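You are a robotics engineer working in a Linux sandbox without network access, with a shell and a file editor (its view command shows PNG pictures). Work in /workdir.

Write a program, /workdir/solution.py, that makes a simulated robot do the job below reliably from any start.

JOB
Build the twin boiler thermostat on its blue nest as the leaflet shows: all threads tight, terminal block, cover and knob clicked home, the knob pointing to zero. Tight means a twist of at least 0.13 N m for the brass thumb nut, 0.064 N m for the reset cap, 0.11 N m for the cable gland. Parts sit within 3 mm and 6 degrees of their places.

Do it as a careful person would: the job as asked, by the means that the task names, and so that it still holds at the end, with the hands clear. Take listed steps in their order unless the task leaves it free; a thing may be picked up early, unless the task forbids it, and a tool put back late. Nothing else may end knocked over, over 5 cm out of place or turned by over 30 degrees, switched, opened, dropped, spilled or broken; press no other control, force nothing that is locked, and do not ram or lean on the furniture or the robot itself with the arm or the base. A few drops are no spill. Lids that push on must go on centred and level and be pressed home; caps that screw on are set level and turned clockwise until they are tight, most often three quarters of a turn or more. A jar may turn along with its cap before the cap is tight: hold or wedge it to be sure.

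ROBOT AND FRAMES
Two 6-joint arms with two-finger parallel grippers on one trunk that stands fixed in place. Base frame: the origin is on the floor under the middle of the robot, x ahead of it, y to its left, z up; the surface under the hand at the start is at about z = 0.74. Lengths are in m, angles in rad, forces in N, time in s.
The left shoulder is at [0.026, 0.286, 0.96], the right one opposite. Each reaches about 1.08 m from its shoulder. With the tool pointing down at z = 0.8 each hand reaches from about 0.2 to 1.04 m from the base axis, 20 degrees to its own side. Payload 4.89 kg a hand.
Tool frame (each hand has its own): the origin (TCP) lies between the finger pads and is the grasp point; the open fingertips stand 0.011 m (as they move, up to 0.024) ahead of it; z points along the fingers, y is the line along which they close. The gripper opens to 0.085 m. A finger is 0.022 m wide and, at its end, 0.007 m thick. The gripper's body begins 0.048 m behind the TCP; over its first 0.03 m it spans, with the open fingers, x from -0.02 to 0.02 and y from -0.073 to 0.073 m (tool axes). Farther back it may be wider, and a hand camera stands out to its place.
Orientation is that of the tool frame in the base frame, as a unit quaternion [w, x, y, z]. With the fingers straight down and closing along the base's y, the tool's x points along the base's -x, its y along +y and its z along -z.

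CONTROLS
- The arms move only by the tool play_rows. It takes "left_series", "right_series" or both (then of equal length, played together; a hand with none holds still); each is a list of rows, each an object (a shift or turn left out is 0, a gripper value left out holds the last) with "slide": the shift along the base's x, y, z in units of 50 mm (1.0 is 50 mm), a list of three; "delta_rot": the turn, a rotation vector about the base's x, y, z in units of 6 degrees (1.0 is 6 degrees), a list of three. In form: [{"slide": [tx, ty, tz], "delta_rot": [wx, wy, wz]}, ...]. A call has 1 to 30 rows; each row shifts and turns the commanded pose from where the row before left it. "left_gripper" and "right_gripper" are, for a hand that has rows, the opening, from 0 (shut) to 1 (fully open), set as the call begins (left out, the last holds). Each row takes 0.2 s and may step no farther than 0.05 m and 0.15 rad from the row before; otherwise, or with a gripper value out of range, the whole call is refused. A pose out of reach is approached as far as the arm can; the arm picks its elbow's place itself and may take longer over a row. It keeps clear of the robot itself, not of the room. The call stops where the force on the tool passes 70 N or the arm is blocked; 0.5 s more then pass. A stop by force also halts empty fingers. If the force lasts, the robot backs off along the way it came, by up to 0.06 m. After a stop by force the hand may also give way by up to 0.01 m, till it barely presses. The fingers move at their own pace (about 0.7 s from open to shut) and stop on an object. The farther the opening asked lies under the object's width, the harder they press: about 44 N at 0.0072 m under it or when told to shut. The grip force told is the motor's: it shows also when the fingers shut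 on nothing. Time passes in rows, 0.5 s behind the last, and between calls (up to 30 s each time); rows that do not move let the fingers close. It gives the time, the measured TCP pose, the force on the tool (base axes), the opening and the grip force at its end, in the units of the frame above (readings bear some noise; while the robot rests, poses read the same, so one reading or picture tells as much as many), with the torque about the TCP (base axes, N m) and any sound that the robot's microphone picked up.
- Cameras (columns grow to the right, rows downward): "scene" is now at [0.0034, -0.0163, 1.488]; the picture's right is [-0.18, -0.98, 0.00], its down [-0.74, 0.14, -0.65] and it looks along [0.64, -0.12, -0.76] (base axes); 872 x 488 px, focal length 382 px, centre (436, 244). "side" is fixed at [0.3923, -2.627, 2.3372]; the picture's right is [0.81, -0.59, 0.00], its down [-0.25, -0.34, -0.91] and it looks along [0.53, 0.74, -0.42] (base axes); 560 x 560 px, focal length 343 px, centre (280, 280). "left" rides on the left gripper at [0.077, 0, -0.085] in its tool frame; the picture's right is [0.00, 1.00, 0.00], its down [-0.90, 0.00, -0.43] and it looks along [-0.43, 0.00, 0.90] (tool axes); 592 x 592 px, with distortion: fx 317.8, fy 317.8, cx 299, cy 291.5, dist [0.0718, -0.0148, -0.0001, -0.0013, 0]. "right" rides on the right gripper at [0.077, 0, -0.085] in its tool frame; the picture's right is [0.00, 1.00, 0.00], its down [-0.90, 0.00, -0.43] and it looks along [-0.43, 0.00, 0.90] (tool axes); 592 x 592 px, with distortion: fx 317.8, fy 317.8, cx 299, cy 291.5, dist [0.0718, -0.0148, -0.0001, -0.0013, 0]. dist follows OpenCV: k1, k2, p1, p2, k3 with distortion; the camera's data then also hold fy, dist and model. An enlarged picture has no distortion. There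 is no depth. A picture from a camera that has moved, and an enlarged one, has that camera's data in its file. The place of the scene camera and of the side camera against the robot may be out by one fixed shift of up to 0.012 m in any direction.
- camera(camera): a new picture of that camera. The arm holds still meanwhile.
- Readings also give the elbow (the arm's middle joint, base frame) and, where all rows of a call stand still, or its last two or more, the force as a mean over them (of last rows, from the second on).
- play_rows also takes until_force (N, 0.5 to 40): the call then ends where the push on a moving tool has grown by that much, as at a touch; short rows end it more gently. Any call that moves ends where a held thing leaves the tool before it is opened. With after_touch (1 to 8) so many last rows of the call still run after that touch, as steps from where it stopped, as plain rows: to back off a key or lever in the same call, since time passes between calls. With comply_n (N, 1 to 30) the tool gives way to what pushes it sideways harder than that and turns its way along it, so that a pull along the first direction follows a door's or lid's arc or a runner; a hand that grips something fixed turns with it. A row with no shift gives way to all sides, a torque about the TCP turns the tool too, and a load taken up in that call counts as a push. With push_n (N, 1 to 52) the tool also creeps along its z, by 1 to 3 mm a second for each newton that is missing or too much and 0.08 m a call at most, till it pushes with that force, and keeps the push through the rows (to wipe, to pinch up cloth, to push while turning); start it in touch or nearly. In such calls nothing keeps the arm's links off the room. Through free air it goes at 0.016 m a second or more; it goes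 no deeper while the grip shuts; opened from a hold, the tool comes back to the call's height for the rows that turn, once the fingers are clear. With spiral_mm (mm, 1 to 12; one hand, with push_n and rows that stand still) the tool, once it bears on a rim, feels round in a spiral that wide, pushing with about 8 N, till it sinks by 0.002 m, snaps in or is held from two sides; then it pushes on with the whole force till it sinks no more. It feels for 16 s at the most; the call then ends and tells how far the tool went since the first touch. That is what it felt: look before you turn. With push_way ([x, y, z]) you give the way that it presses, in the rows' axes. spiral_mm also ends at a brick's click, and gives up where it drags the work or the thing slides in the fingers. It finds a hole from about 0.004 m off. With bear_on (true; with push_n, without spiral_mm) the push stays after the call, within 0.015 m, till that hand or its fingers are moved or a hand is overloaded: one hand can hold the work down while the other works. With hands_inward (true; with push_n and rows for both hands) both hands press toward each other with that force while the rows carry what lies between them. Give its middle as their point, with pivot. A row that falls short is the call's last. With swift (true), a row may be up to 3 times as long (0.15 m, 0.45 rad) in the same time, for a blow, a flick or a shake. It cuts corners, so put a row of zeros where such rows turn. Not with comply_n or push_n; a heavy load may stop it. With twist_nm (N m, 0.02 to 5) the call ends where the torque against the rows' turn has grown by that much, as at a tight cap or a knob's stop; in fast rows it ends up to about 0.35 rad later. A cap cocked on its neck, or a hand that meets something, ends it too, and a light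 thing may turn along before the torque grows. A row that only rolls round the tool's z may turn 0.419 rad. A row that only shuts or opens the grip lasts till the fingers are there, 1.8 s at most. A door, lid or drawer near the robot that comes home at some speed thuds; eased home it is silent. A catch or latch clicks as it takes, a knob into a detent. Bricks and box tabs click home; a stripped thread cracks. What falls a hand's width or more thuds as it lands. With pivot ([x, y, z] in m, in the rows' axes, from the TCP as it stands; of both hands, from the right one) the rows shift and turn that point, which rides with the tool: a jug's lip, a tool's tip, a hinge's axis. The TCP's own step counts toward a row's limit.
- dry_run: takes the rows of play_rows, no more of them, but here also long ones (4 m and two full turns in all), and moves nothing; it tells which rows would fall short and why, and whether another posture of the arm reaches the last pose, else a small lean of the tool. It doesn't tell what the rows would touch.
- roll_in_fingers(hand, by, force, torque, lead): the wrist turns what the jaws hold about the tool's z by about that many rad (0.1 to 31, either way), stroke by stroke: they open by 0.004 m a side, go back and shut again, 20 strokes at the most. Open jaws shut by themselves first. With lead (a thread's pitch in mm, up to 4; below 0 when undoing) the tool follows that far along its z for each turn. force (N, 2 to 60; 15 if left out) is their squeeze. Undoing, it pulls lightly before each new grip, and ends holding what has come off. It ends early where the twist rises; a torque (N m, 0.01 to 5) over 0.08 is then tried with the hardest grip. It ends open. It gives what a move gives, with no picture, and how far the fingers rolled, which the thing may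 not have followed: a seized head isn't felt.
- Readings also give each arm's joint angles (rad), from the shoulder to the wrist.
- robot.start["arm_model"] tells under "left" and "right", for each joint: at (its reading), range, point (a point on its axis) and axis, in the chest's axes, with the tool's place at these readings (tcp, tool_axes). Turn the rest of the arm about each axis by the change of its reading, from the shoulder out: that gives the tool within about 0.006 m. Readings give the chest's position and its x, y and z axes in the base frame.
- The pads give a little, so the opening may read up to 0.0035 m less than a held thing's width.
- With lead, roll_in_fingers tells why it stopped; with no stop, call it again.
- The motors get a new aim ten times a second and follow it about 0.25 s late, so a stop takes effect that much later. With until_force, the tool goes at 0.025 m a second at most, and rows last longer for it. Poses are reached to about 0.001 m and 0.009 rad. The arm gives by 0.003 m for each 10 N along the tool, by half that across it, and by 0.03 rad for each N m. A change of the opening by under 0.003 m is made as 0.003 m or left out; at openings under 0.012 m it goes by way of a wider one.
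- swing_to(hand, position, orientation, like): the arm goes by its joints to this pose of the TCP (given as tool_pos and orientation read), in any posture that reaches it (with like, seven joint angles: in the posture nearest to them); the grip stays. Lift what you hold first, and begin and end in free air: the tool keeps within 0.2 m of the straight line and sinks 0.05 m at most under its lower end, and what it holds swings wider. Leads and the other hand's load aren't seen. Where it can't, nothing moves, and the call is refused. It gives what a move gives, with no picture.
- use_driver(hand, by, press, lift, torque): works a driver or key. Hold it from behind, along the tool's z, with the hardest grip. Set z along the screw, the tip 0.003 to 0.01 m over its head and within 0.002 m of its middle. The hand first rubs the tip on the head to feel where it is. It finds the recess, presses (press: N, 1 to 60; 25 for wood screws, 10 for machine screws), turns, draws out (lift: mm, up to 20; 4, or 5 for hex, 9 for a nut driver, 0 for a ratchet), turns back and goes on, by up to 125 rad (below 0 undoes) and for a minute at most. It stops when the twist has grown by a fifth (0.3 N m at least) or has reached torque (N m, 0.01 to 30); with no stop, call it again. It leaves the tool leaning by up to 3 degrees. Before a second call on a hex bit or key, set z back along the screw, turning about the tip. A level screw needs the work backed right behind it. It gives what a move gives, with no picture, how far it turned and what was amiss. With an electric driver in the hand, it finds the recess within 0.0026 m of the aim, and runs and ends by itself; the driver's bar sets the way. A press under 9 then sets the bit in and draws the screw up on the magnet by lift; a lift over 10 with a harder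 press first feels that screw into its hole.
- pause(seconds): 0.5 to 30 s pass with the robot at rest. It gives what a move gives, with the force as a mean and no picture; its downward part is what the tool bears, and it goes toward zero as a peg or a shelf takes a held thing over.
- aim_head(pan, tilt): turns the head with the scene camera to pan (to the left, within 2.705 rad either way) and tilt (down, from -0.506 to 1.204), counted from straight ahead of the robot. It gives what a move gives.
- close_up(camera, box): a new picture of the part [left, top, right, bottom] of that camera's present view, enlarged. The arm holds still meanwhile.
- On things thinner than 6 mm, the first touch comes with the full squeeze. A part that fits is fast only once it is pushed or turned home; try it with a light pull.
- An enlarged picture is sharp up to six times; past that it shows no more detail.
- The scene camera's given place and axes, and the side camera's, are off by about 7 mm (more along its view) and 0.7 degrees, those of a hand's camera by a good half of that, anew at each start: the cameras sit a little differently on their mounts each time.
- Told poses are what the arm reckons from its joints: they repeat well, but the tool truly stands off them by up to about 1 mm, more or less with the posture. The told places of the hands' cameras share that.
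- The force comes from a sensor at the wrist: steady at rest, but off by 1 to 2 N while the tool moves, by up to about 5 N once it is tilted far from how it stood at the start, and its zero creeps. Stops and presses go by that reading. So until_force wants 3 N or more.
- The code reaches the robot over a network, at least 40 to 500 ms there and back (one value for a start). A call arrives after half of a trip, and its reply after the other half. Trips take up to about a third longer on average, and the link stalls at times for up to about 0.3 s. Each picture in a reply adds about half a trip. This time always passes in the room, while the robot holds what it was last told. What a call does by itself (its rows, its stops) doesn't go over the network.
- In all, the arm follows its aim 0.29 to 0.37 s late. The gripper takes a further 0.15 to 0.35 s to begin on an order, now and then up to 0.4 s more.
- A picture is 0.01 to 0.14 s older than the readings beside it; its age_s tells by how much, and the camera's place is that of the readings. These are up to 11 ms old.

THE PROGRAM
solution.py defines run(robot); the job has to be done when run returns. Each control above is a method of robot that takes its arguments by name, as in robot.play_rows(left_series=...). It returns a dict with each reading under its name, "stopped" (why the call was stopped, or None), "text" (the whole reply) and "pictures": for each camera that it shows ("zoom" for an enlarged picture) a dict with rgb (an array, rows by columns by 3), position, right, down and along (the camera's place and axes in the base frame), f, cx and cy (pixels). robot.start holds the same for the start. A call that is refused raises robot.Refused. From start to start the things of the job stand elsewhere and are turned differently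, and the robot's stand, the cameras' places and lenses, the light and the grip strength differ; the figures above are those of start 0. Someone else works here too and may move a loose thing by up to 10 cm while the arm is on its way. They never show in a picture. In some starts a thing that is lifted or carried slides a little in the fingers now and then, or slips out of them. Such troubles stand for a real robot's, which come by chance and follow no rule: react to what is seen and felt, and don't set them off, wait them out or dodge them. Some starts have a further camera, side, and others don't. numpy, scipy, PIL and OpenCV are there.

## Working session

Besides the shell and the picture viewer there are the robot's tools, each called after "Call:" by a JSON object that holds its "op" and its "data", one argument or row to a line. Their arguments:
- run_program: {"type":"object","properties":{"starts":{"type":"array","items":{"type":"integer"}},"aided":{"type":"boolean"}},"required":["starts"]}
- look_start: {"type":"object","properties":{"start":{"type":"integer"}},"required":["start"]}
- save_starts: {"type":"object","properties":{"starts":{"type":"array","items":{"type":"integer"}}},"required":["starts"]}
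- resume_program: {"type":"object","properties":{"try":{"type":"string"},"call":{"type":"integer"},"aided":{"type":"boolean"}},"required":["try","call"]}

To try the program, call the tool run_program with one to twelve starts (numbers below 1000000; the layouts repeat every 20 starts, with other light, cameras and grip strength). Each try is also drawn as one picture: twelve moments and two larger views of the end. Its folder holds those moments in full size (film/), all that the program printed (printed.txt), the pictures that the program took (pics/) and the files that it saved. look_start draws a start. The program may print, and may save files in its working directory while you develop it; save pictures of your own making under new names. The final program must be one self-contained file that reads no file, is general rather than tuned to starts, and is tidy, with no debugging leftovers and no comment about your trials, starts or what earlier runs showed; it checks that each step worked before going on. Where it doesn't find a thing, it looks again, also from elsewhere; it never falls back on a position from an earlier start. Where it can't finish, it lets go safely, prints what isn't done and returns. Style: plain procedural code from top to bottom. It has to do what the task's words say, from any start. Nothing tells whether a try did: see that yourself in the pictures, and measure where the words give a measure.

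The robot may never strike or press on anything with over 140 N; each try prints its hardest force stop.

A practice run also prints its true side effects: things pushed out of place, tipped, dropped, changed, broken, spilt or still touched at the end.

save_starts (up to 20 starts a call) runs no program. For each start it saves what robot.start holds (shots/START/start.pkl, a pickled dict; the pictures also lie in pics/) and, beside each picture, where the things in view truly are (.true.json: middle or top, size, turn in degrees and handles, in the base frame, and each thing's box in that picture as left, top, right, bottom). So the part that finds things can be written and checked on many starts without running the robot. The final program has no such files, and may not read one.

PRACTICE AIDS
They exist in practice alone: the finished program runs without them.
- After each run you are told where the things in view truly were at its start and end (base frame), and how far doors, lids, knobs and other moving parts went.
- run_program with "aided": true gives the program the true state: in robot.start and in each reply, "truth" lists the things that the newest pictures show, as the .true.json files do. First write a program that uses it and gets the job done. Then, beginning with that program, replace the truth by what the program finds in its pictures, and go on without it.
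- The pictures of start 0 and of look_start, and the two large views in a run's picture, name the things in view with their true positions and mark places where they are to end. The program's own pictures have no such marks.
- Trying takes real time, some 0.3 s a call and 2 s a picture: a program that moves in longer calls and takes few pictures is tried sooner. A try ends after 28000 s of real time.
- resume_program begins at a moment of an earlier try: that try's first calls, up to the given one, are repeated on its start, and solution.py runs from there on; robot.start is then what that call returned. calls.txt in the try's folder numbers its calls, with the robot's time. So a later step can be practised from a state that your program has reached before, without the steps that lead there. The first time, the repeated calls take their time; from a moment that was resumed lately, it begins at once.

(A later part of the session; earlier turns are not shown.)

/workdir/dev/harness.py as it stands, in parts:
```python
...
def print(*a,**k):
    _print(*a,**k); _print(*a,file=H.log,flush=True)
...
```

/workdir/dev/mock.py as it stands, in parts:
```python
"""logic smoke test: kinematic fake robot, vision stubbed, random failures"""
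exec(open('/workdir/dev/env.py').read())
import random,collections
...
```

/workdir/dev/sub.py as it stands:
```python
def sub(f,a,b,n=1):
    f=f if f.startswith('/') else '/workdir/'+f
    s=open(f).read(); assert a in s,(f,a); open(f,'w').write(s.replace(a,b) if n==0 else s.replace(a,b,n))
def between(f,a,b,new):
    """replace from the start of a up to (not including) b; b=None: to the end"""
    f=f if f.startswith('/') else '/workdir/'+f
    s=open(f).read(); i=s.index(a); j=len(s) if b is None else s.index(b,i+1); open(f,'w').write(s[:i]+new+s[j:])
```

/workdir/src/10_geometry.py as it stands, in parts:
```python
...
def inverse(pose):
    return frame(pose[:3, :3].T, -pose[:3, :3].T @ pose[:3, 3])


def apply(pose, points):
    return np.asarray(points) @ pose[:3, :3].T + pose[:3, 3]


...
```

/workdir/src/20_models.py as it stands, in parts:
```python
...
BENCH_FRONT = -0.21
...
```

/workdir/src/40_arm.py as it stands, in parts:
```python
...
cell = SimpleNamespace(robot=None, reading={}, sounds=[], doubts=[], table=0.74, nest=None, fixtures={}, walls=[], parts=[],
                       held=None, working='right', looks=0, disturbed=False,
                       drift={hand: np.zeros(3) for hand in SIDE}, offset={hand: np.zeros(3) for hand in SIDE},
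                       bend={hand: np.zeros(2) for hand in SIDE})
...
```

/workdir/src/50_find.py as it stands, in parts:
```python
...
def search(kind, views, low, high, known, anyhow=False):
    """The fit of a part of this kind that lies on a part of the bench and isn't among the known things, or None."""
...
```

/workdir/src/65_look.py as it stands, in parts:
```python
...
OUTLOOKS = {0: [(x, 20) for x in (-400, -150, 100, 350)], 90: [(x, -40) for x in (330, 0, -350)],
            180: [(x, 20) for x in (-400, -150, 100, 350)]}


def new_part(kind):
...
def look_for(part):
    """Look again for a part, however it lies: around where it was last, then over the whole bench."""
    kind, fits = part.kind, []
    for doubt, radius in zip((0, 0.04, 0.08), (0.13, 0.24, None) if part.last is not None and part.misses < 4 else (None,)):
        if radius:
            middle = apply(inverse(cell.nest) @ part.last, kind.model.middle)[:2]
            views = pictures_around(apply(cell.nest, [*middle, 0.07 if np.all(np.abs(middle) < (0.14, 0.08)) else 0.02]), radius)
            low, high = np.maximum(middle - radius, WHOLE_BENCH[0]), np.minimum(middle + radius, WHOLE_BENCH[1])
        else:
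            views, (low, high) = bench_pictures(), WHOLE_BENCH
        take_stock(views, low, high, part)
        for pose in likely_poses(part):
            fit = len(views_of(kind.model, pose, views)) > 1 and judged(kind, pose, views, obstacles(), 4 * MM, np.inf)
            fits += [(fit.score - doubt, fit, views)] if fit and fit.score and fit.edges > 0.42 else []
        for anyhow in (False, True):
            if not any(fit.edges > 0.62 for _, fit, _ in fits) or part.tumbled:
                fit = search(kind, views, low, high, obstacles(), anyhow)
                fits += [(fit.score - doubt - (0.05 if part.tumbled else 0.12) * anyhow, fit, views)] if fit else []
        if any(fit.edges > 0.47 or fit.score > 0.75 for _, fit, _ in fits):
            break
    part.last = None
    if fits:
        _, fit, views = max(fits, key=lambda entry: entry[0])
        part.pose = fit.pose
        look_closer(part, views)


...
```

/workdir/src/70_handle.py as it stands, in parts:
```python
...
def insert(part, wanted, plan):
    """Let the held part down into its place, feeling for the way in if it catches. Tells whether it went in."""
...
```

```bash
cd /workdir; grep -n "cover" runs/026_start94/printed.txt | cut -c1-190 | head -24; grep -E "CHECK|CAME|PRESS|EXCEPT|NO PLAN|PUSH" runs/026_*/printed.txt | cut -c1-170 | head -60
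```

```text
22:      stock: cover was [296. 208.  28.] up[-0. -1.  0.] now [297. 207.  29.] up[ 0. -1.  0.]
90:  [676 t1273 r1780] cover [297. 207.  29.] up[ 0. -1.  0.] right w71 z35.6 30>60 way1.0 to [-100. -130.   88.] up[1. 0. 0.] 8s
91:      in hand cover True scores [] pads[0.79 0.14 0.71] r[-0.02 -0.05 -0.04] n761 gap70.7
92:  [695 t1312 r1823] cover [-100. -128.   88.] up[1. 0. 0.] right w58 z63.1 45>45 way1.0 to [170. 130.  38.] up[0. 0. 1.] 6s
93:    [697 t1324 r1831] TAKE FAILED cover replan
94:  [697 t1324 r1837] cover [-100. -129.   88.] up[-1. -0.  0.] right w58 z63.1 45>45 way1.0 to [170. 130.  38.] up[0. 0. 1.] 6s
95:    [707 t1344 r1856] PRACTICE DROP cover [-15. -65. 262.] up[-0.86 -0.42  0.3 ]
97:    [709 t1348 r1865] PUT FAILED cover held
98:    [709 t1348 r1865] SET ASIDE cover gap3.4
99:    [712 t1353 r1869] LOOK FOR cover [-15. -66. 264.] up[-0.86 -0.42  0.3 ] tumbled
100:      search cover 2s None
101:      search cover anyhow 8s None
102:      search cover 3s None
103:      search cover anyhow 10s None
104:      search cover 10s None
105:      search cover anyhow 10s None
107:    [776 t1506 r2044] LOOK FOR cover False tumbled
108:      search cover 12s None
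109:      search cover anyhow 43s e0.40 c0.34 [ 0.  1. 43.] up[0.01 0.01 1.  ]
111:  [825 t1607 r2192] cover [ 0.  1. 43.] up[0.01 0.01 1.  ] right w58 z61.3 45>45 way1.0 to [170. 130.  38.] up[0. 0. 1.] 10s
112:    [827 t1644 r2213] TAKE FAILED cover lost
113:    [827 t1644 r2213] LOOK FOR cover [ 0.  1. 43.] up[0.01 0.01 1.  ] tumbled
114:      search cover 3s None
115:      search cover anyhow 7s e0.65 c0.49 [ 0.  0. 44.] up[ 0.   -0.01  1.  ]
runs/026_start87/printed.txt:    [100 t235 r400] CHECK moved False in place 0.63 d[-0.27  0.12 -0.11] r[ 0.05 -0.01 -0.12] 3 views 1s
runs/026_start87/printed.txt:    [389 t783 r991] PRESS ON terminal
runs/026_start88/printed.txt:    [121 t219 r415] CHECK moved False in place 0.64 d[-0.08  0.27  0.21] r[-0.01 -0.07 -0.35] 4 views 1s
runs/026_start88/printed.txt:    [409 t671 r927] CHECK moved False in place 0.54 d[0.17 0.65 0.4 ] r[-0.08  0.22  0.  ] 4 views 1s
runs/026_start89/printed.txt:    [99 t197 r373] CHECK moved False in place 0.57 d[ 0.66 -0.08 -0.55] r[ 0.01 -0.02 -0.04] 3 views 1s
runs/026_start89/printed.txt:    [650 t1131 r1692] CHECK moved False in place 0.52 d[-0.05 -0.56  0.12] r[0.07 0.18 0.11] 4 views 3s
runs/026_start89/printed.txt:    [723 t1255 r1836] CHECK moved False in place 0.55 d[ 0.41 -0.31 -0.21] r[-0.07  0.06  0.12] 3 views 3s
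runs/026_start90/printed.txt:    [100 t220 r410] CHECK moved False in place 0.61 d[ 0.08  0.19 -0.23] r[ 0.05  0.02 -0.38] 3 views 1s
runs/026_start90/printed.txt:    [238 t498 r682] CHECK moved False in place 0.56 d[ 0.5  -0.17 -0.42] r[ 0.2  -0.03 -0.24] 4 views 1s
runs/026_start90/printed.txt:    [782 t1518 r2239] CHECK moved False in place 0.54 d[-0.3  -0.34 -0.2 ] r[ 0.03 -0.04  0.04] 3 views 4s
runs/026_start91/printed.txt:    [108 t246 r423] CHECK moved False in place 0.69 d[ 0.43 -0.35 -0.21] r[-0.07  0.02  0.07] 3 views 1s
runs/026_start91/printed.txt:    [315 t595 r790] CHECK moved False in place 0.59 d[ 0.05 -0.36  0.16] r[-0.07  0.13 -0.11] 3 views 1s
runs/026_start91/printed.txt:    [462 t843 r1094] CHECK moved False in place 0.56 d[ 0.27 -0.32  0.07] r[ 0.02 -0.08 -0.01] 3 views 1s
runs/026_start91/printed.txt:    [483 t906 r1162] CHECK moved False in place 0.57 d[ 0.4  -0.38  0.17] r[0.1  0.   0.01] 3 views 1s
runs/026_start91/printed.txt:    [793 t1489 r2143] CHECK moved False in place 0.61 d[-0.17 -0.38 -0.4 ] r[-0.05  0.08 -0.18] 4 views 6s
runs/026_start91/printed.txt:    [898 t1680 r2422] PRESS ON knob
runs/026_start92/printed.txt:    [390 t612 r809] CHECK moved False in place 0.52 d[ 0.09 -0.57  0.35] r[0.28 0.19 0.05] 4 views 2s
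runs/026_start92/printed.txt:    [443 t713 r926] CHECK moved False in place 0.55 d[ 0.14 -0.78  0.41] r[ 0.17 -0.05 -0.05] 4 views 3s
runs/026_start93/printed.txt:    [102 t185 r345] CHECK moved False in place 0.48 d[ 0.1   0.01 -0.42] r[ 0.09  0.12 -0.36] 4 views 1s
runs/026_start93/printed.txt:    [270 t516 r678] CHECK moved False in place 0.48 d[ 0.2   0.12 -0.41] r[ 0.11  0.09 -0.36] 4 views 1s
runs/026_start93/printed.txt:    [504 t870 r1111] CHECK moved False in place 0.45 d[0.07 0.51 0.21] r[-0.1   0.56 -0.09] 3 views 2s
runs/026_start93/printed.txt:    [532 t950 r1198] CHECK moved False in place 0.50 d[-0.25  0.37  0.15] r[-0.04  0.76 -0.04] 3 views 1s
runs/026_start93/printed.txt:    [620 t1125 r1402] CHECK moved False in place 0.54 d[0.42 0.48 0.26] r[0.16 0.6  0.15] 3 views 1s
runs/026_start93/printed.txt:    [722 t1322 r1704] CHECK moved False in place 0.57 d[-0.11  0.09  0.56] r[ 0.17  0.17 -0.29] 3 views 2s
runs/026_start93/printed.txt:    [756 t1388 r1768] CHECK moved False in place 0.54 d[0.01 0.05 0.44] r[ 0.15  0.13 -0.35] 4 views 3s
runs/026_start94/printed.txt:    [162 t365 r528] CHECK moved False in place 0.63 d[ 0.   -0.56 -0.06] r[-0.03  0.1   0.15] 3 views 1s
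runs/026_start94/printed.txt:  [371 t685 r881] NO PLAN blade [-262.   42.    4.] up[ 0. -0.  1.] 0s
runs/026_start94/printed.txt:    [404 t760 r967] CHECK moved False in place 0.56 d[-0.03 -0.37  0.07] r[ 0.01 -0.09  0.2 ] 3 views 1s
runs/026_start94/printed.txt:    [486 t910 r1133] CHECK moved False in place 0.56 d[-0.49 -0.2   0.43] r[-0.05  0.17  0.26] 3 views 1s
runs/026_start94/printed.txt:    [557 t1025 r1275] CHECK moved False in place 0.54 d[ 0.16 -0.45  0.49] r[-0.07  0.71  0.31] 3 views 2s
```

View /workdir/runs/026_start94/film.png

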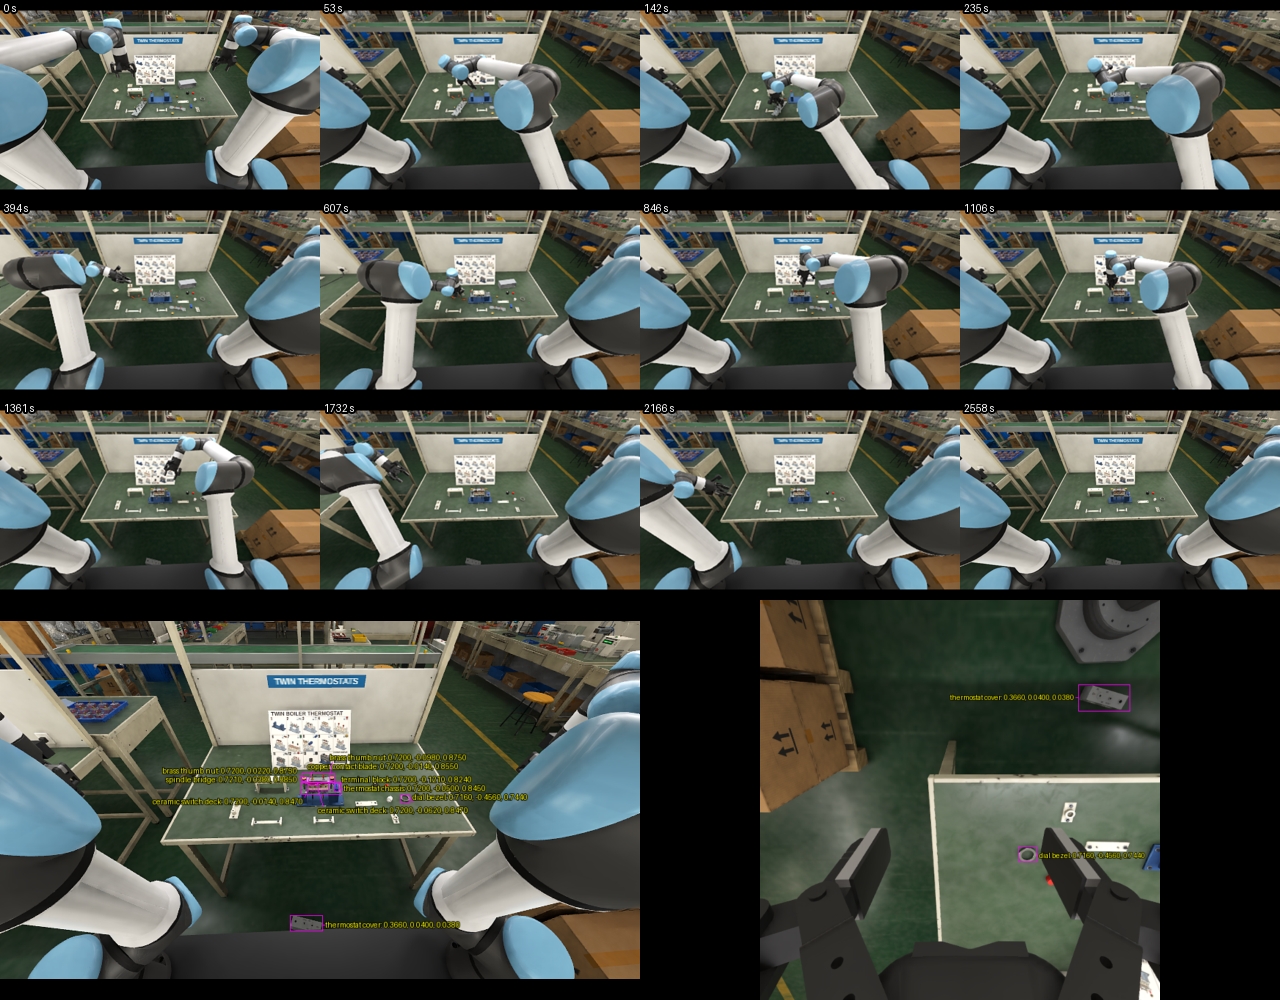

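```bash
cd /workdir && cat > dev/drops.py <<'EOF'
import re,glob,numpy as np
num=r'\[\s*(-?\d+)\.?\s+(-?\d+)\.?\s+(-?\d+)\.?\s*\]'
rows=[]
for f in sorted(glob.glob('/workdir/runs/*/printed.txt')):
    L=open(f).read().split('\n')
    if int(f.split('/')[-2][:3])<14: continue
    for i,l in enumerate(L):
        m=re.search(r'LOOK FOR (\w+) '+num+'.*tumbled',l)
        if not m or not any('SET ASIDE' in x for x in L[i-2:i]): continue
        a=np.array(m.groups()[1:],float); pr=any('PRACTICE' in x for x in L[max(i-14,0):i])
        r=next((x for x in L[i+1:] if '] -> ' in x),''); m2=re.search(num,r.split('->')[-1])
        b=np.array(m2.groups(),float) if m2 else np.full(3,np.nan)
        rows.append((m.group(1),pr,a,b,f.split('/')[-2]))
print(len(rows),'drops',sum(r[1] for r in rows),'practice')
for k in sorted({r[0] for r in rows}):
    print(k,' '.join(f"{'p' if r[1] else ''}h{r[2][2]:.0f}:{np.linalg.norm((r[3]-r[2])[:2]):.0f}" for r in sorted(rows,key=lambda r:r[2][2]) if r[0]==k))
d=np.array([[r[2][2],np.linalg.norm((r[3]-r[2])[:2]),r[2][1],r[3][1]] for r in rows])
for lo,hi in((0,80),(80,110),(110,160),(160,400)):
    s=d[(d[:,0]>=lo)&(d[:,0]<hi)]; print(lo,hi,len(s),np.nanquantile(s[:,1],[.5,.75,.9,1]).round(),np.isnan(s[:,1]).sum())
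print('y at drop',np.quantile(d[:,2],[0,.1,.25,.5]),'y found',np.sort(d[:,3])[:10],np.sort(-d[:,3])[:5])
EOF
python dev/drops.py; sed -n 150,393p src/50_find.py
```

```text
96 drops 36 practice
bezel h73:1 ph79:4 h121:57 ph165:80 h174:32 ph189:1 h191:11 h195:78
blade ph55:2 ph79:13 ph90:13 ph94:40 ph163:108 ph163:146
bridge ph48:1 h89:2 h89:4 h91:11 ph100:29 ph106:9 h135:181 h159:36 h173:23 h175:38 ph176:39 h177:43
chassis h74:62 h103:3 h110:16 h138:137
cover ph68:1 h107:2 h108:66 h108:9 h118:120 ph120:181 h124:47 h156:74 ph264:nan
deck h33:23 h84:6 h85:1 h85:6 h86:1 h111:83 h116:32 h129:60 h142:12 ph158:18 ph159:16 h165:40 h167:81 h173:55
gland h12:17 ph89:nan ph89:29
knob h80:16 h92:157 h93:38 ph105:64 h111:106
nut ph55:0 h103:77 h149:46 ph179:2
pin h89:151 ph145:3 ph155:155 ph166:91
sensor h38:nan h43:nan h58:15 h81:14 h81:4 h82:85 h88:26 ph94:220 ph95:8 ph97:178 h113:1 h113:1 h114:nan h114:1 ph115:127 ph134:37 h166:0
spring h76:55 h116:68 h153:125 ph159:1
terminal h77:1 h93:60 ph101:33 ph146:104 ph156:1 ph169:2
0 80 15 [ 4. 17. 49. 62.] 2
80 110 32 [ 16.  62. 151. 220.] 1
110 160 30 [ 47. 106. 140. 181.] 1
160 400 19 [ 39.  79.  96. 146.] 1
y at drop [-169.  -111.   -44.5    2.5] y found [-183. -150. -147. -146. -139. -133. -131. -127. -123. -122.] [-227. -226. -220. -202. -164.]
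    marks = np.clip(marks.reshape(-1, 3), kind.model.low, kind.model.high)
    places, chosen, left = marks @ poses[:, :3, :3].transpose(0, 2, 1) + poses[:, None, :3, 3], [], np.arange(len(poses))
    while len(left) and len(chosen) < count:
        chosen.append(left[0])
        left = left[np.abs(places[left] - places[left[0]]).max(axis=(1, 2)) > gap]
    return poses[chosen]


def climbed(model, poses, views, step):
    """These poses, each improved by trying ever smaller random changes; the best first."""
    rng, arms = np.random.default_rng(0), np.linalg.norm((model.high - model.low) * (1 - np.eye(3)), axis=1) / 2
    for size in step * np.array([1, 1, 0.7, 0.7, 0.5, 0.5, 0.35]):
        changes = np.tile(np.eye(4), (60, 1, 1))
        moves = rng.normal(0, size, (59, 6)) * (rng.random((59, 6)) < 0.5)
        changes[1:, :3, :3] = Rotation.from_rotvec(moves[:, :3] / arms).as_matrix()
        changes[1:, :3, 3] = moves[:, 3:] * np.maximum(1, (model.high - model.low) / 0.06) + model.middle - changes[1:, :3, :3] @ model.middle
        tries = poses[:, None] @ changes
        scores = agreement(model, tries.reshape(-1, 4, 4), views, size, np.zeros((1, 3)), 2).reshape(tries.shape[:2])
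        poses = tries[np.arange(len(poses)), scores.argmax(axis=1)]
    return ranked(model, poses, views, 0.35 * step)


def best_shift(model, poses, views, radius, step):
    return ranked(model, poses, views, 0.7 * step, square_of_shifts(radius, step))[0]


def share_in_view(view, model, pose):
    local = apply(inverse(eye_pose(view)) @ pose, model.cloud[::len(model.cloud) // 40 + 1])
    return np.mean(inside(view, pixels(view, local)))


def sampled_skin(view, model, pose, others):
    """Pixel places and colours of some of the model's surface samples that this picture shows."""
    local = inverse(eye_pose(view)) @ pose
    skin = np.flatnonzero(dot(model.normals, unit(inverse(local)[:3, 3] - model.skin)) > 0.3)
    skin = skin[::len(skin) // 400 + 1]
    skin = skin[unblocked(view, model, pose, model.skin[skin], others)]
    return pixels(view, apply(local, model.skin[skin])), model.colours[skin]


def colour_matches(view, model, pose, others):
    """For some of the model's surface samples that this picture shows, their places in COLOURS and how much they look like that."""
    uv, colours = sampled_skin(view, model, pose, others)
    layers, (columns, rows) = np.argmax(colours[:, None] == COLOURS, axis=1), np.round(uv / 2).astype(int).T
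    return layers, colour_maps(view)[layers, rows, columns] / 100


def colour_score(kind, pose, views, others):
    """How far the pictures show a part's colours where they should be; small patches count for more than their size.
    A part without a telling colour, which mirrors its surroundings, gets a middling score."""
    if kind.marks[0][0] is None:
        return 0.5
    sums, counts = np.zeros(len(COLOURS)), np.zeros(len(COLOURS))
    for view in views:
        layers, likeness = colour_matches(view, kind.model, pose, others)
        np.add.at(sums, layers, likeness)
        np.add.at(counts, layers, 1)
    return np.sum(sums / np.sqrt(counts + 1e-9)) / (np.sqrt(counts).sum() + 1)


def evidence(model, pose, views, others):
    """What speaks for a pose in a picture, on average: the length (mm) of edge borne out beyond chance, and the colours."""
    total = 0.0
    for view in views:
        match, likeness = match_edges(view, model, pose, 0.7 * MM, others), colour_matches(view, model, pose, others)[1]
        if match:
            borne_out = assign(match, across_edges(match, inverse(eye_pose(view)) @ pose), 0.4 * MM)[2]
            total += match.weights @ (borne_out - 0.35) * model.step / MM + 250 * likeness.sum() / (len(likeness) + 10)
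    return total / max(len(views), 1)


def unexplained(view, known):
    """The picture with the colours and edges that the known things account for toned down."""
    taken, lines = np.zeros(colour_maps(view).shape, np.uint8), np.zeros(view.rgb.shape[:2], np.uint8)
    for model, pose in known + view.blockers:
        local = inverse(eye_pose(view)) @ pose
        middle = apply(local, model.middle)
        if model is BACK_PANEL or not inside(view, pixels(view, middle), -2 * view.f * model.radius / max(middle[2], 0.05)):
            continue
        for corners, paint in zip(model.slabs, model.paints):
            hull = cv2.convexHull(np.round(pixels(view, apply(local, corners)) / 2).astype(np.int32))
            cv2.fillConvexPoly(taken[COLOURS.index(paint)], hull, 1)
        uv = pixels(view, apply(local, model.points[facing_edges(model, inverse(local)[:3, 3])]))
        columns, rows = np.round(uv[inside(view, uv)]).astype(int).T
        lines[rows, columns] = 1
    pale, grow = [COLOURS.index(colour) for colour in PALE], 2 * int(view.f / 900 + 1) + 1
    taken[pale] = taken[pale].max(axis=0)
    taken = np.array([cv2.dilate(mask, np.ones((grow, grow))) for mask in taken])
    return SimpleNamespace(**{**vars(view), 'whole': view, 'lines': lines, 'taken': np.packbits(taken, axis=0)})


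def colour_spots(views, colour, size, heights, low, high):
    """Places over a part of the bench where the pictures agree on this colour."""
    pitch, layer = max(3 * MM, size / 4), COLOURS.index(colour)
    columns, rows = ((high - low) / pitch).astype(int) + 1
    votes = np.zeros((len(heights), rows, columns, 2), np.float32)
    for view in views:
        taken = taken_maps(view)
        shown = cv2.dilate(colour_maps(view.whole)[layer] * (1 - taken[layer]) / np.float32(100), np.ones((3, 3)))
        layers = np.dstack([shown, np.maximum(1 - 0.8 * taken.max(axis=0), shown)]).astype(np.float32)
        lens = np.array([[view.f, 0, view.centre[0]], [0, view.f, view.centre[1]], [0, 0, 2]])
        for vote, height in zip(votes, heights):
            plane = (inverse(eye_pose(view)) @ cell.nest @ frame(pos=(*low, height)))[:3, [0, 1, 3]] * [pitch, pitch, 1]
            vote += cv2.warpPerspective(layers, lens @ plane, (columns, rows), flags=cv2.INTER_LINEAR | cv2.WARP_INVERSE_MAP)
    agreed = votes[..., 0] / (votes[..., 1] + 0.1 + 0.05 * min(len(views), 10))
    agreed = np.array([cv2.GaussianBlur(level, (0, 0), size / pitch / 3) for level in agreed])
    levels, j, i = np.nonzero(agreed > max(0.2, 0.4 * agreed.max()))
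    places, strength = np.column_stack([low[0] + i * pitch, low[1] + j * pitch, heights[levels]]), agreed[levels, j, i]
    spots = []
    while len(places) and len(spots) < np.clip(0.25 / size, 6, 24):
        spots.append(places[strength.argmax()])
        distance = np.linalg.norm(places - spots[-1], axis=1)
        keep = distance > max(6 * MM, size * 0.6)
        places, strength = places[keep], (strength * np.where(distance < 20 * MM + size, 0.88, 1))[keep]
    return apply(cell.nest, np.reshape(spots, (-1, 3)))


def orientations(kind, anyhow):
    """Ways in which a part of this kind is likely to lie; with anyhow, all ways."""
    model, tilts = kind.model, np.radians(np.arange(0, 181, 3))
    gap = np.clip(model.radius / 7, 3.5 * MM, 12 * MM) * (1.5 if anyhow else 1)
    ups = np.column_stack([np.sin(tilts), 0 * tilts, np.cos(tilts)]) if kind.round else spread_directions(2000)
    leans = np.arccos(np.clip((ups @ kind.rests.T).max(axis=1), -1, 1))
    ups = np.concatenate([kind.rests, ups[np.argsort(leans)][:np.sum(anyhow | (leans < kind.lean))]])
    rots, chosen = np.array([aligning(up, UP) for up in ups]), []
    while len(rots):
        chosen.append(rots[0])
        moves = (rots - rots[0]) @ (model.corners - model.middle)[::len(model.corners) // 60 + 1].T
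        rots = rots[np.linalg.norm(moves, axis=1).max(axis=1) > gap]
    spins = np.array([turn(UP * yaw) for yaw in np.linspace(0, 2 * np.pi, round(2 * np.pi * model.radius / gap), endpoint=False)])
    return np.concatenate([spins[:1 if kind.round and abs(rot[2, 2]) > 0.999 else None] @ rot for rot in chosen])


def apart(kind, a, b):
    """The farthest that a corner of the part's box lies from itself between two poses, turns that change nothing aside."""
    corners = np.array([kind.model.low, kind.model.high, kind.model.middle + [0, 0, kind.model.radius / 2]])
    corners, turns = (corners * [0, 0, 1], kind.turns[:1]) if kind.round else (corners, kind.turns)
    return min(np.linalg.norm(apply(a @ turned, corners) - apply(b, corners), axis=1).max() for turned in turns)


def gap_to(model, pose, things):
    """How far the model is from the nearest of these things, up to 5 mm; below zero, how deep it reaches into one."""
    points = apply(pose, model.cloud[::len(model.cloud) // 300 + 1])
    return min(clearance(other, apply(inverse(place), points), 5 * MM).min() for other, place in things)


def overlap(model, pose, things):
    """How deep the model reaches into the bench or any of these things."""
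    return max(cell.table - apply(pose, model.corners)[:, 2].min(), -gap_to(model, pose, things))


def marked_poses(kind, mark, views, low, high, known, anyhow):
    """Poses that put a mark of the part on the spots that have its colour (or, with none, anywhere), the likeliest first."""
    model, (colour, size, marks) = kind.model, mark
    rots = orientations(kind, anyhow)
    rots, marks = np.repeat(rots, len(marks), axis=0), np.tile(marks, (len(rots), 1))
    drops = dot(rots[:, 2], marks) - np.min(rots[:, 2] @ model.corners.T, axis=1)
    skyline = skylines(known, model.radius)[0] - cell.table if anyhow else np.zeros(GRID_SIZE)
    rises, step = np.minimum(skyline, 0.16) + 0.016, np.clip(size / 5, 2.5 * MM, 5 * MM)
    x, y = np.meshgrid(np.arange(low[0], high[0], 9 * MM), np.arange(low[1], high[1], 9 * MM))
    region = apply(cell.nest, np.column_stack([x.ravel(), y.ravel(), 0 * x.ravel()]))
    if colour:
        heights = np.arange(max(drops.min() - size / 4, 2 * MM), drops.max() + rises[grid_index(region)].max(), max(4 * MM, size / 2))
        spots = colour_spots(views, colour, size, heights, low, high)
        shifts = square_of_shifts(max(size / 3, step), step, (-step, 0, step))
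    else:
        spots = region + (drops[0] + rises[grid_index(region)][:, None] - 0.016) * UP
        spots = np.unique(np.concatenate([spots, region + drops[0] * UP]), axis=0)
        rots, drops, shifts = rots[:1], drops[:1], square_of_shifts(3 * MM, 3 * MM, (0, 3 * MM))
    for other, place in known:
        spots = spots[clearance(other, apply(inverse(place), spots), MM) > -MM]
    air = spots[:, None, 2] - cell.table - drops
    i, j = np.nonzero((air > -6 * MM - size / 2) & (air < rises[grid_index(spots)][:, None]))
    poses = np.tile(np.eye(4, dtype=np.float32), (len(i), 1, 1))
    poses[:, :3, :3] = rots.astype(np.float32)[j]
    poses[:, :3, 3] = spots[i] - dot(rots, marks[:, None])[j] - np.minimum(air[i, j, None], 0) * UP
    if len(poses) * len(shifts) > 25000 * (1 + 7 * anyhow):
        slack = max(2.2 * step, anyhow * model.radius / 9)
        poses = ranked(model, poses, views, slack, stride=3)[:25000 * (1 + 7 * anyhow) // len(shifts)]
    return ranked(model, poses, views, step, shifts) if len(poses) else poses


def candidates(kind, views, low, high, known, anyhow):
    """Poses in which a part of this kind may lie on a part of the bench, the likeliest first."""
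    if not anyhow:
        return marked_poses(kind, kind.marks[0], views, low, high, known, False)
    step = np.clip(kind.model.radius / 8, 2 * MM, 8 * MM)
    poses = np.concatenate([distinct(kind, marked_poses(kind, mark, views, low, high, known, True), 2 * step, 100) for mark in kind.marks])
    return climbed(kind.model, poses, views, step) if len(poses) else poses


def views_of(model, pose, views, count=7):
    """The pictures that show most of a thing."""
    shares = np.array([share_in_view(view, model, pose) for view in views])
    return [views[i] for i in np.argsort(-shares, kind='stable')[:count] if shares[i] > 0.25]


def known_already(kind, pose, known):
    return any(model is kind.model and apart(kind, pose, place) < 5 * MM for model, place in known)


def judged(kind, pose, views, known, reach, sunk=4 * MM, air=np.inf):
    """The pose fitted to the pictures, and how well they bear it out.
    The score is zero if they don't, if it is sunk into other things, or if it has more air than that around it."""
    near = views_of(kind.model, pose, views)
    pose, edges = fit_pose(kind.model, pose, near, reach, [0.005] * 3 + [0.15] * 3, known)
    pose = flipped(kind, pose, UPSIDE_DOWN * (kind.name in REVERSIBLE and pose[2, 2] < 0))
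    colours = colour_score(kind, pose, near, known)
    likely = edges > 0.15 and (colours > 0.2 or edges > 0.6) and overlap(kind.model, pose, known) < sunk \
        and overlap(kind.model, pose, [thing for thing in known if thing[0] is not LEAFLET]) > -air
    return SimpleNamespace(pose=pose, edges=edges, colours=colours,
                           score=(edges + 0.5 * colours) * (likely and not known_already(kind, pose, known)))


def flipped(kind, pose, flip):
    """The pose with the part turned about its own middle."""
    return pose @ frame(turn(flip), kind.model.middle[2] * (UP - turn(flip) @ UP))


def polished(kind, fit, views, known, air):
    """The best of a fit, of its close neighbours and of the same turned end for end."""
    model, step, fits = kind.model, np.clip(kind.model.radius / 15, MM, 3 * MM), [fit]
    wobbles = [np.zeros(3), *(sign * 2.5 * step / model.radius * axis for axis in np.eye(3) for sign in (-1, 1))]
    for flip in kind.flips:
        poses = [flipped(kind, flipped(kind, fit.pose, flip), wobble) for wobble in wobbles]
        shifts = square_of_shifts(3 * step, step, step * np.arange(-2, 3))
        pose = ranked(model, poses, views_of(model, fit.pose, views), step, shifts)[0]
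        fits.append(judged(kind, pose, views, known, 2 * step, air=air))
    return max(fits, key=lambda other: other.score)


def search(kind, views, low, high, known, anyhow=False):
    """The fit of a part of this kind that lies on a part of the bench and isn't among the known things, or None."""
    fits, air = [], 4 * MM if anyhow else np.inf
    poses = candidates(kind, [unexplained(view, known) for view in views], low, high, known, anyhow)[:1000]
    for pose in distinct(kind, poses, (0.3 if anyhow else 0.5) * kind.model.radius, 30 if anyhow else 10):
        fits.append(judged(kind, pose, views, known, np.clip(kind.model.radius / 6, 3 * MM, 8 * MM), air=air))
        if len(fits) >= 4 + 6 * anyhow and any(fit.score and fit.edges > 0.4 + 0.1 * anyhow for fit in fits):
            break
    best = max(fits, key=lambda fit: fit.score, default=None)
    if best and best.score:
        best = polished(kind, best, views, known, air)
        return best if best.edges > 0.33 else None
    return None
```

```bash
cd /workdir && sed -n 1,150p src/50_find.py; grep -n "WHOLE_BENCH\|BENCH_FRONT" src/*.py | cut -c1-160
```

```text
# ---------------------------------------------------------------- searching pictures for a model

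DIRECTIONS, UPSIDE_DOWN = 8, np.array([np.pi, 0, 0])
COLOURS = ('blue', 'red', 'green', 'brass', 'copper', 'cream', 'white', 'grey', 'steel', 'dark', 'bench', 'paper')
PALE = ('cream', 'white', 'grey', 'steel', 'dark', 'paper')
CREAM = {camera: np.array([225.0, 215.0, 187.0]) for camera in MOUNT_ERROR}


def edge_maps(view, slack):
    """For each direction of edge, how clearly (in per cent) one runs within slack pixels; shrunk by half the slack."""
    if view.whole is not None:
        lines = cv2.dilate(view.lines, np.ones((slack + 3, slack + 3)))[::slack // 2, ::slack // 2]
        return edge_maps(view.whole, slack) >> lines.astype(np.int8)
    if slack in view.cache:
        return view.cache[slack]
    tensor, size, maps = gradients(view.rgb, 0.8 if slack <= 2 else 1.5), 2 * slack - 1, []
    for a in 2 * np.pi * np.arange(DIRECTIONS) / DIRECTIONS:
        power = np.maximum(tensor @ np.float32([1.8 * np.cos(a), 1.8 * np.sin(a), -0.8]), 0)
        clear = cv2.dilate(power / (power + 15 ** 2), np.ones((size, size)))[::slack // 2, ::slack // 2]
        maps.append((100 * cv2.blur(clear, (3, 3)) - 50 * cv2.blur(clear, (15, 15))).astype(np.int8))
    return view.cache.setdefault(slack, np.array(maps)) if slack > 2 else np.array(maps)


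def taken_maps(view):
    """For each of COLOURS, the pixels in which a known thing accounts for it; at half size."""
    return np.unpackbits(view.taken, axis=0, count=len(COLOURS)).view(np.int8)


def ramp(x, zero, one):
    return np.clip((x - zero) / (one - zero), 0, 1)


def colour_maps(view):
    """For each of COLOURS, how much (in per cent) each pixel looks like it; at half size."""
    if view.whole is not None:
        return colour_maps(view.whole) >> taken_maps(view)
    if 'colours' not in view.cache:
        cream = CREAM[view.camera]
        soft = np.log(cv2.blur(view.rgb, (3, 3))[::2, ::2] / cream.astype(np.float32) + 0.037)
        a, b, light = soft[..., 0] - soft[..., 1], soft[..., 2] - soft[..., 1], soft.mean(axis=2)
        blue = ramp(b - a, 0.35, 0.6)
        neutral = ramp(b, -0.02, 0.05) * ramp(a, 0.15, 0.05) * (1 - blue)
        maps = {'blue': blue,
                'red': ramp(a, 0.3, 0.55) * ramp(b + 0.45 * a, -0.08, 0.06),
                'green': ramp(a + b, -0.6, -0.9) * ramp(a, -0.3, -0.5),
                'brass': ramp(b, -0.22, -0.4) * ramp(a, -0.2, -0.05) * ramp(a + 0.35 * b, 0.12, 0.02),
                'copper': ramp(a, 0.12, 0.28) * ramp(b + 0.45 * a, 0, -0.1) * ramp(a + 0.35 * b, 0, 0.1),
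                'cream': ramp(light, -0.8, -0.45) * ramp(np.abs(a) + np.abs(b), 0.24, 0.14),
                'white': ramp(light, -0.7, -0.35) * ramp(np.abs(a) + np.abs(b - 0.06), 0.24, 0.14),
                'grey': neutral * ramp(light, -1.7, -1.2),
                'steel': neutral,
                'dark': ramp(light, -1.0, -1.4) * ramp(b, -0.1, -0.02) * (1 - blue),
                'bench': ramp(a + b, -0.04, -0.14) * ramp(light, -0.3, -0.6),
                'paper': ramp(a + b, -0.14, -0.04) * ramp(light, -1.3, -0.8)}
        view.cache['colours'] = np.array([100 * maps[colour] for colour in COLOURS], np.int8)
    return view.cache['colours']


def spread_directions(count):
    height, around = 1 - (2 * np.arange(count) + 1) / count, np.pi * (3 - np.sqrt(5)) * np.arange(count)
    return np.column_stack([np.sqrt(1 - height ** 2) * np.cos(around), np.sqrt(1 - height ** 2) * np.sin(around), height])


SIGHTS = spread_directions(200)


def template(model, sight):
    """What shows from one of the standard directions: edge samples with tangents, then surface samples with colours."""
    if sight not in model.templates:
        eye = model.middle + SIGHTS[sight] * (0.3 + model.radius)
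        edges = facing_edges(model, eye)
        edges = edges[~hidden(model, model.points[edges], eye)]
        lengths = np.cumsum(model.weights[edges] * np.linalg.norm(np.cross(model.tangents[edges], SIGHTS[sight]), axis=1))
        edges = edges[np.searchsorted(lengths, (np.arange(120) + 0.5) / 120 * lengths[-1])]
        skin = np.flatnonzero(model.normals @ SIGHTS[sight] > 0.25)
        skin = skin[::len(skin) // 300 + 1]
        skin = skin[~hidden(model, model.skin[skin], eye)]
        skin = skin[np.linspace(0, len(skin) - 1, 60).astype(int)]
        paints = np.argmax(model.colours[skin, None] == COLOURS, axis=1)
        model.templates[sight] = np.block([[model.points[edges].T, model.skin[skin].T],
                                           [model.tangents[edges].T, np.tile(paints, (3, 1))]]).astype(np.float32)
    return model.templates[sight]


def summed(maps, layers, u, v, offsets):
    """Means over each row of samples with the samples moved by each offset, and the share of them that lies in the maps."""
    rows, columns = maps.shape[1:]
    valid = (u > 1) & (u < columns - 2) & (v > 1) & (v < rows - 2)
    places = np.where(valid, (layers * rows + (v + 0.5).astype(int)) * columns + (u + 0.5).astype(int), -maps.size)
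    maps.flat[0] = 0
    sums = [maps.take(places + offset, mode='clip').sum(axis=1, dtype=np.int32) for offset in np.round(offsets).astype(int) @ [1, columns]]
    return np.column_stack(sums) / (100 * u.shape[1]), valid.mean(axis=1, keepdims=True)


def scan(model, poses, view, shrink, maps, offsets, stride):
    """How well the model's edges, and its colours, agree with a picture's maps, for each pose under each offset."""
    local, n = (inverse(eye_pose(view)) @ poses).astype(np.float32), 120 // stride
    rots = local[:, :3, :3]
    middles = rots @ model.middle + local[:, :3, 3]
    sights, which = np.unique(np.argmin((middles[:, None] @ rots)[:, 0] @ SIGHTS.T, axis=1), return_inverse=True)
    samples = np.array([template(model, sight)[:, ::stride] for sight in sights])[which]
    points, tangents = rots @ samples[:, :3] + local[:, :3, 3:], rots @ samples[:, 3:, :n]
    x, y = points[:, 0] / points[:, 2], points[:, 1] / points[:, 2]
    across = np.arctan2(x[:, :n] * tangents[:, 2] - tangents[:, 0], tangents[:, 1] - y[:, :n] * tangents[:, 2])
    u, v = x * float(view.f) + float(view.centre[0]), y * float(view.f) + float(view.centre[1])
    bins = np.round(across / np.pi * DIRECTIONS).astype(int) % DIRECTIONS
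    return (summed(maps[0], bins, u[:, :n] / shrink, v[:, :n] / shrink, offsets / shrink),
            summed(maps[1], samples[:, 3, n:].astype(int), u[:, n:] / 2, v[:, n:] / 2, offsets / 2))


def square_of_shifts(radius, step, heights=(0.0,)):
    steps = np.arange(-round(radius / step), round(radius / step) + 1) * step
    return np.array([(x, y, z) for x in steps for y in steps for z in heights])


def agreement(model, poses, views, slack, shifts, stride):
    """How well each pose, under each shift, agrees with the pictures."""
    sums, counts = np.zeros((2, len(poses), len(shifts)), np.float32), np.zeros((2, len(poses), 1), np.float32)
    for view in views:
        middles = apply(inverse(eye_pose(view)), poses[:, :3, :3] @ model.middle + poses[:, :3, 3])
        near = np.flatnonzero(inside(view, pixels(view, middles), -0.5 * model.radius * view.f / 0.4) & (middles[:, 2] > 0.05))
        if not len(near):
            continue
        middle = middles[near].mean(axis=0)
        offsets = pixels(view, middle + shifts @ eye_pose(view)[:3, :3]) - pixels(view, middle)
        shrink = 2 ** int(np.clip(np.round(np.log2(slack * view.f / middle[2])), 1, 5) - 1)
        maps = edge_maps(view, 2 * shrink), colour_maps(view)
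        for some in np.array_split(near, len(near) // 1000 + 1):
            for i, (means, shares) in enumerate(scan(model, poses[some], view, shrink, maps, offsets, stride)):
                sums[i, some] += means
                counts[i, some] += shares
    return sums[0] / (counts[0] + 0.3) + 0.6 * sums[1] / (counts[1] + 0.3)


def ranked(model, poses, views, slack, shifts=np.zeros((1, 3)), stride=1):
    """Each pose under its best shift, those that agree best with the pictures first."""
    poses = np.asarray(poses)
    scores = agreement(model, poses, views, slack, shifts, stride)
    best = np.argsort(-scores.max(axis=1))[:25000]
    poses = poses[best].astype(float)
    poses[:, :3, 3] += shifts[scores[best].argmax(axis=1)]
    return poses


def distinct(kind, poses, gap, count):
    """The first so many of these poses that lie more than gap apart."""
    marks = kind.model.middle + kind.model.radius * np.eye(3)[2 * kind.round:] * np.array([[1], [-1]])[:, None]
    marks = np.clip(marks.reshape(-1, 3), kind.model.low, kind.model.high)
src/20_models.py:47:BENCH_FRONT = -0.21
src/20_models.py:48:WHOLE_BENCH = np.array([-0.62, BENCH_FRONT]), np.array([0.62, 0.4])
src/60_plan.py:204:    room, spots = np.minimum(room, y.ravel() - BENCH_FRONT) - 0.05 * np.abs(x.ravel()), []
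src/65_look.py:179:            low, high = np.maximum(middle - radius, WHOLE_BENCH[0]), np.minimum(middle + radius, WHOLE_BENCH[1])
src/65_look.py:181:            views, (low, high) = bench_pictures(), WHOLE_BENCH
src/65_look.py:243:    take_stock(views, *WHOLE_BENCH)
```

```bash
cd /workdir && python - <<'EOF'
import sys; sys.path.insert(0,'/workdir/dev')
from sub import sub
sub('src/50_find.py',"x, y = points[:, 0] / points[:, 2], points[:, 1] / points[:, 2]","x, y = (points[:, i] / np.maximum(points[:, 2], 0.01) for i in (0, 1))")
sub('src/20_models.py',"np.array([0.62, 0.4])","np.array([0.62, 0.485])")
sub('src/20_models.py',"np.array([-0.62, BENCH_FRONT]), np.array([0.62,","np.array([-0.64, BENCH_FRONT]), np.array([0.64,")
sub('src/65_look.py','''            180: [(x, 20) for x in (-400, -150, 100, 350)]}
''','''            180: [(x, 20) for x in (-400, -150, 100, 350)]}
OUTSKIRTS = np.array([(side * x, y) for side in (-1, 1) for x, y in ((0.42, 0.33), (0.52, -0.03))])
''')
sub('src/65_look.py','''    """Look again for a part, however it lies: around where it was last, then over the whole bench."""
    kind, fits = part.kind, []
    for doubt, radius in zip((0, 0.04, 0.08), (0.13, 0.24, None) if part.last is not None and part.misses < 4 else (None,)):
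        if radius:
            middle = apply(inverse(cell.nest) @ part.last, kind.model.middle)[:2]
''','''    """Look again for a part, however it lies: around where it was last, then over the whole bench, then at its far ends."""
    kind, fits = part.kind, []
    last = [apply(inverse(cell.nest) @ part.last, kind.model.middle)[:2]] if part.last is not None and part.misses < 4 else []
    areas = [*product(last, (0.13, 0.24)), (None, None), *product(OUTSKIRTS, [0.23])]
    for index, (middle, radius) in enumerate(areas):
        doubt = 0.04 * min(index, 2)
        if radius and len(fits) and index > 2 * len(last):
            break
        if radius:
''')
EOF
sed -n '/^def look_for/,/^def sight_nest/p' src/65_look.py
```

```text
def look_for(part):
    """Look again for a part, however it lies: around where it was last, then over the whole bench, then at its far ends."""
    kind, fits = part.kind, []
    last = [apply(inverse(cell.nest) @ part.last, kind.model.middle)[:2]] if part.last is not None and part.misses < 4 else []
    areas = [*product(last, (0.13, 0.24)), (None, None), *product(OUTSKIRTS, [0.23])]
    for index, (middle, radius) in enumerate(areas):
        doubt = 0.04 * min(index, 2)
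        if radius and len(fits) and index > 2 * len(last):
            break
        if radius:
            views = pictures_around(apply(cell.nest, [*middle, 0.07 if np.all(np.abs(middle) < (0.14, 0.08)) else 0.02]), radius)
            low, high = np.maximum(middle - radius, WHOLE_BENCH[0]), np.minimum(middle + radius, WHOLE_BENCH[1])
        else:
            views, (low, high) = bench_pictures(), WHOLE_BENCH
        take_stock(views, low, high, part)
        for pose in likely_poses(part):
            fit = len(views_of(kind.model, pose, views)) > 1 and judged(kind, pose, views, obstacles(), 4 * MM, np.inf)
            fits += [(fit.score - doubt, fit, views)] if fit and fit.score and fit.edges > 0.42 else []
        for anyhow in (False, True):
            if not any(fit.edges > 0.62 for _, fit, _ in fits) or part.tumbled:
                fit = search(kind, views, low, high, obstacles(), anyhow)
                fits += [(fit.score - doubt - (0.05 if part.tumbled else 0.12) * anyhow, fit, views)] if fit else []
        if any(fit.edges > 0.47 or fit.score > 0.75 for _, fit, _ in fits):
            break
    part.last = None
    if fits:
        _, fit, views = max(fits, key=lambda entry: entry[0])
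        part.pose = fit.pose
        look_closer(part, views)


def sight_nest():
```

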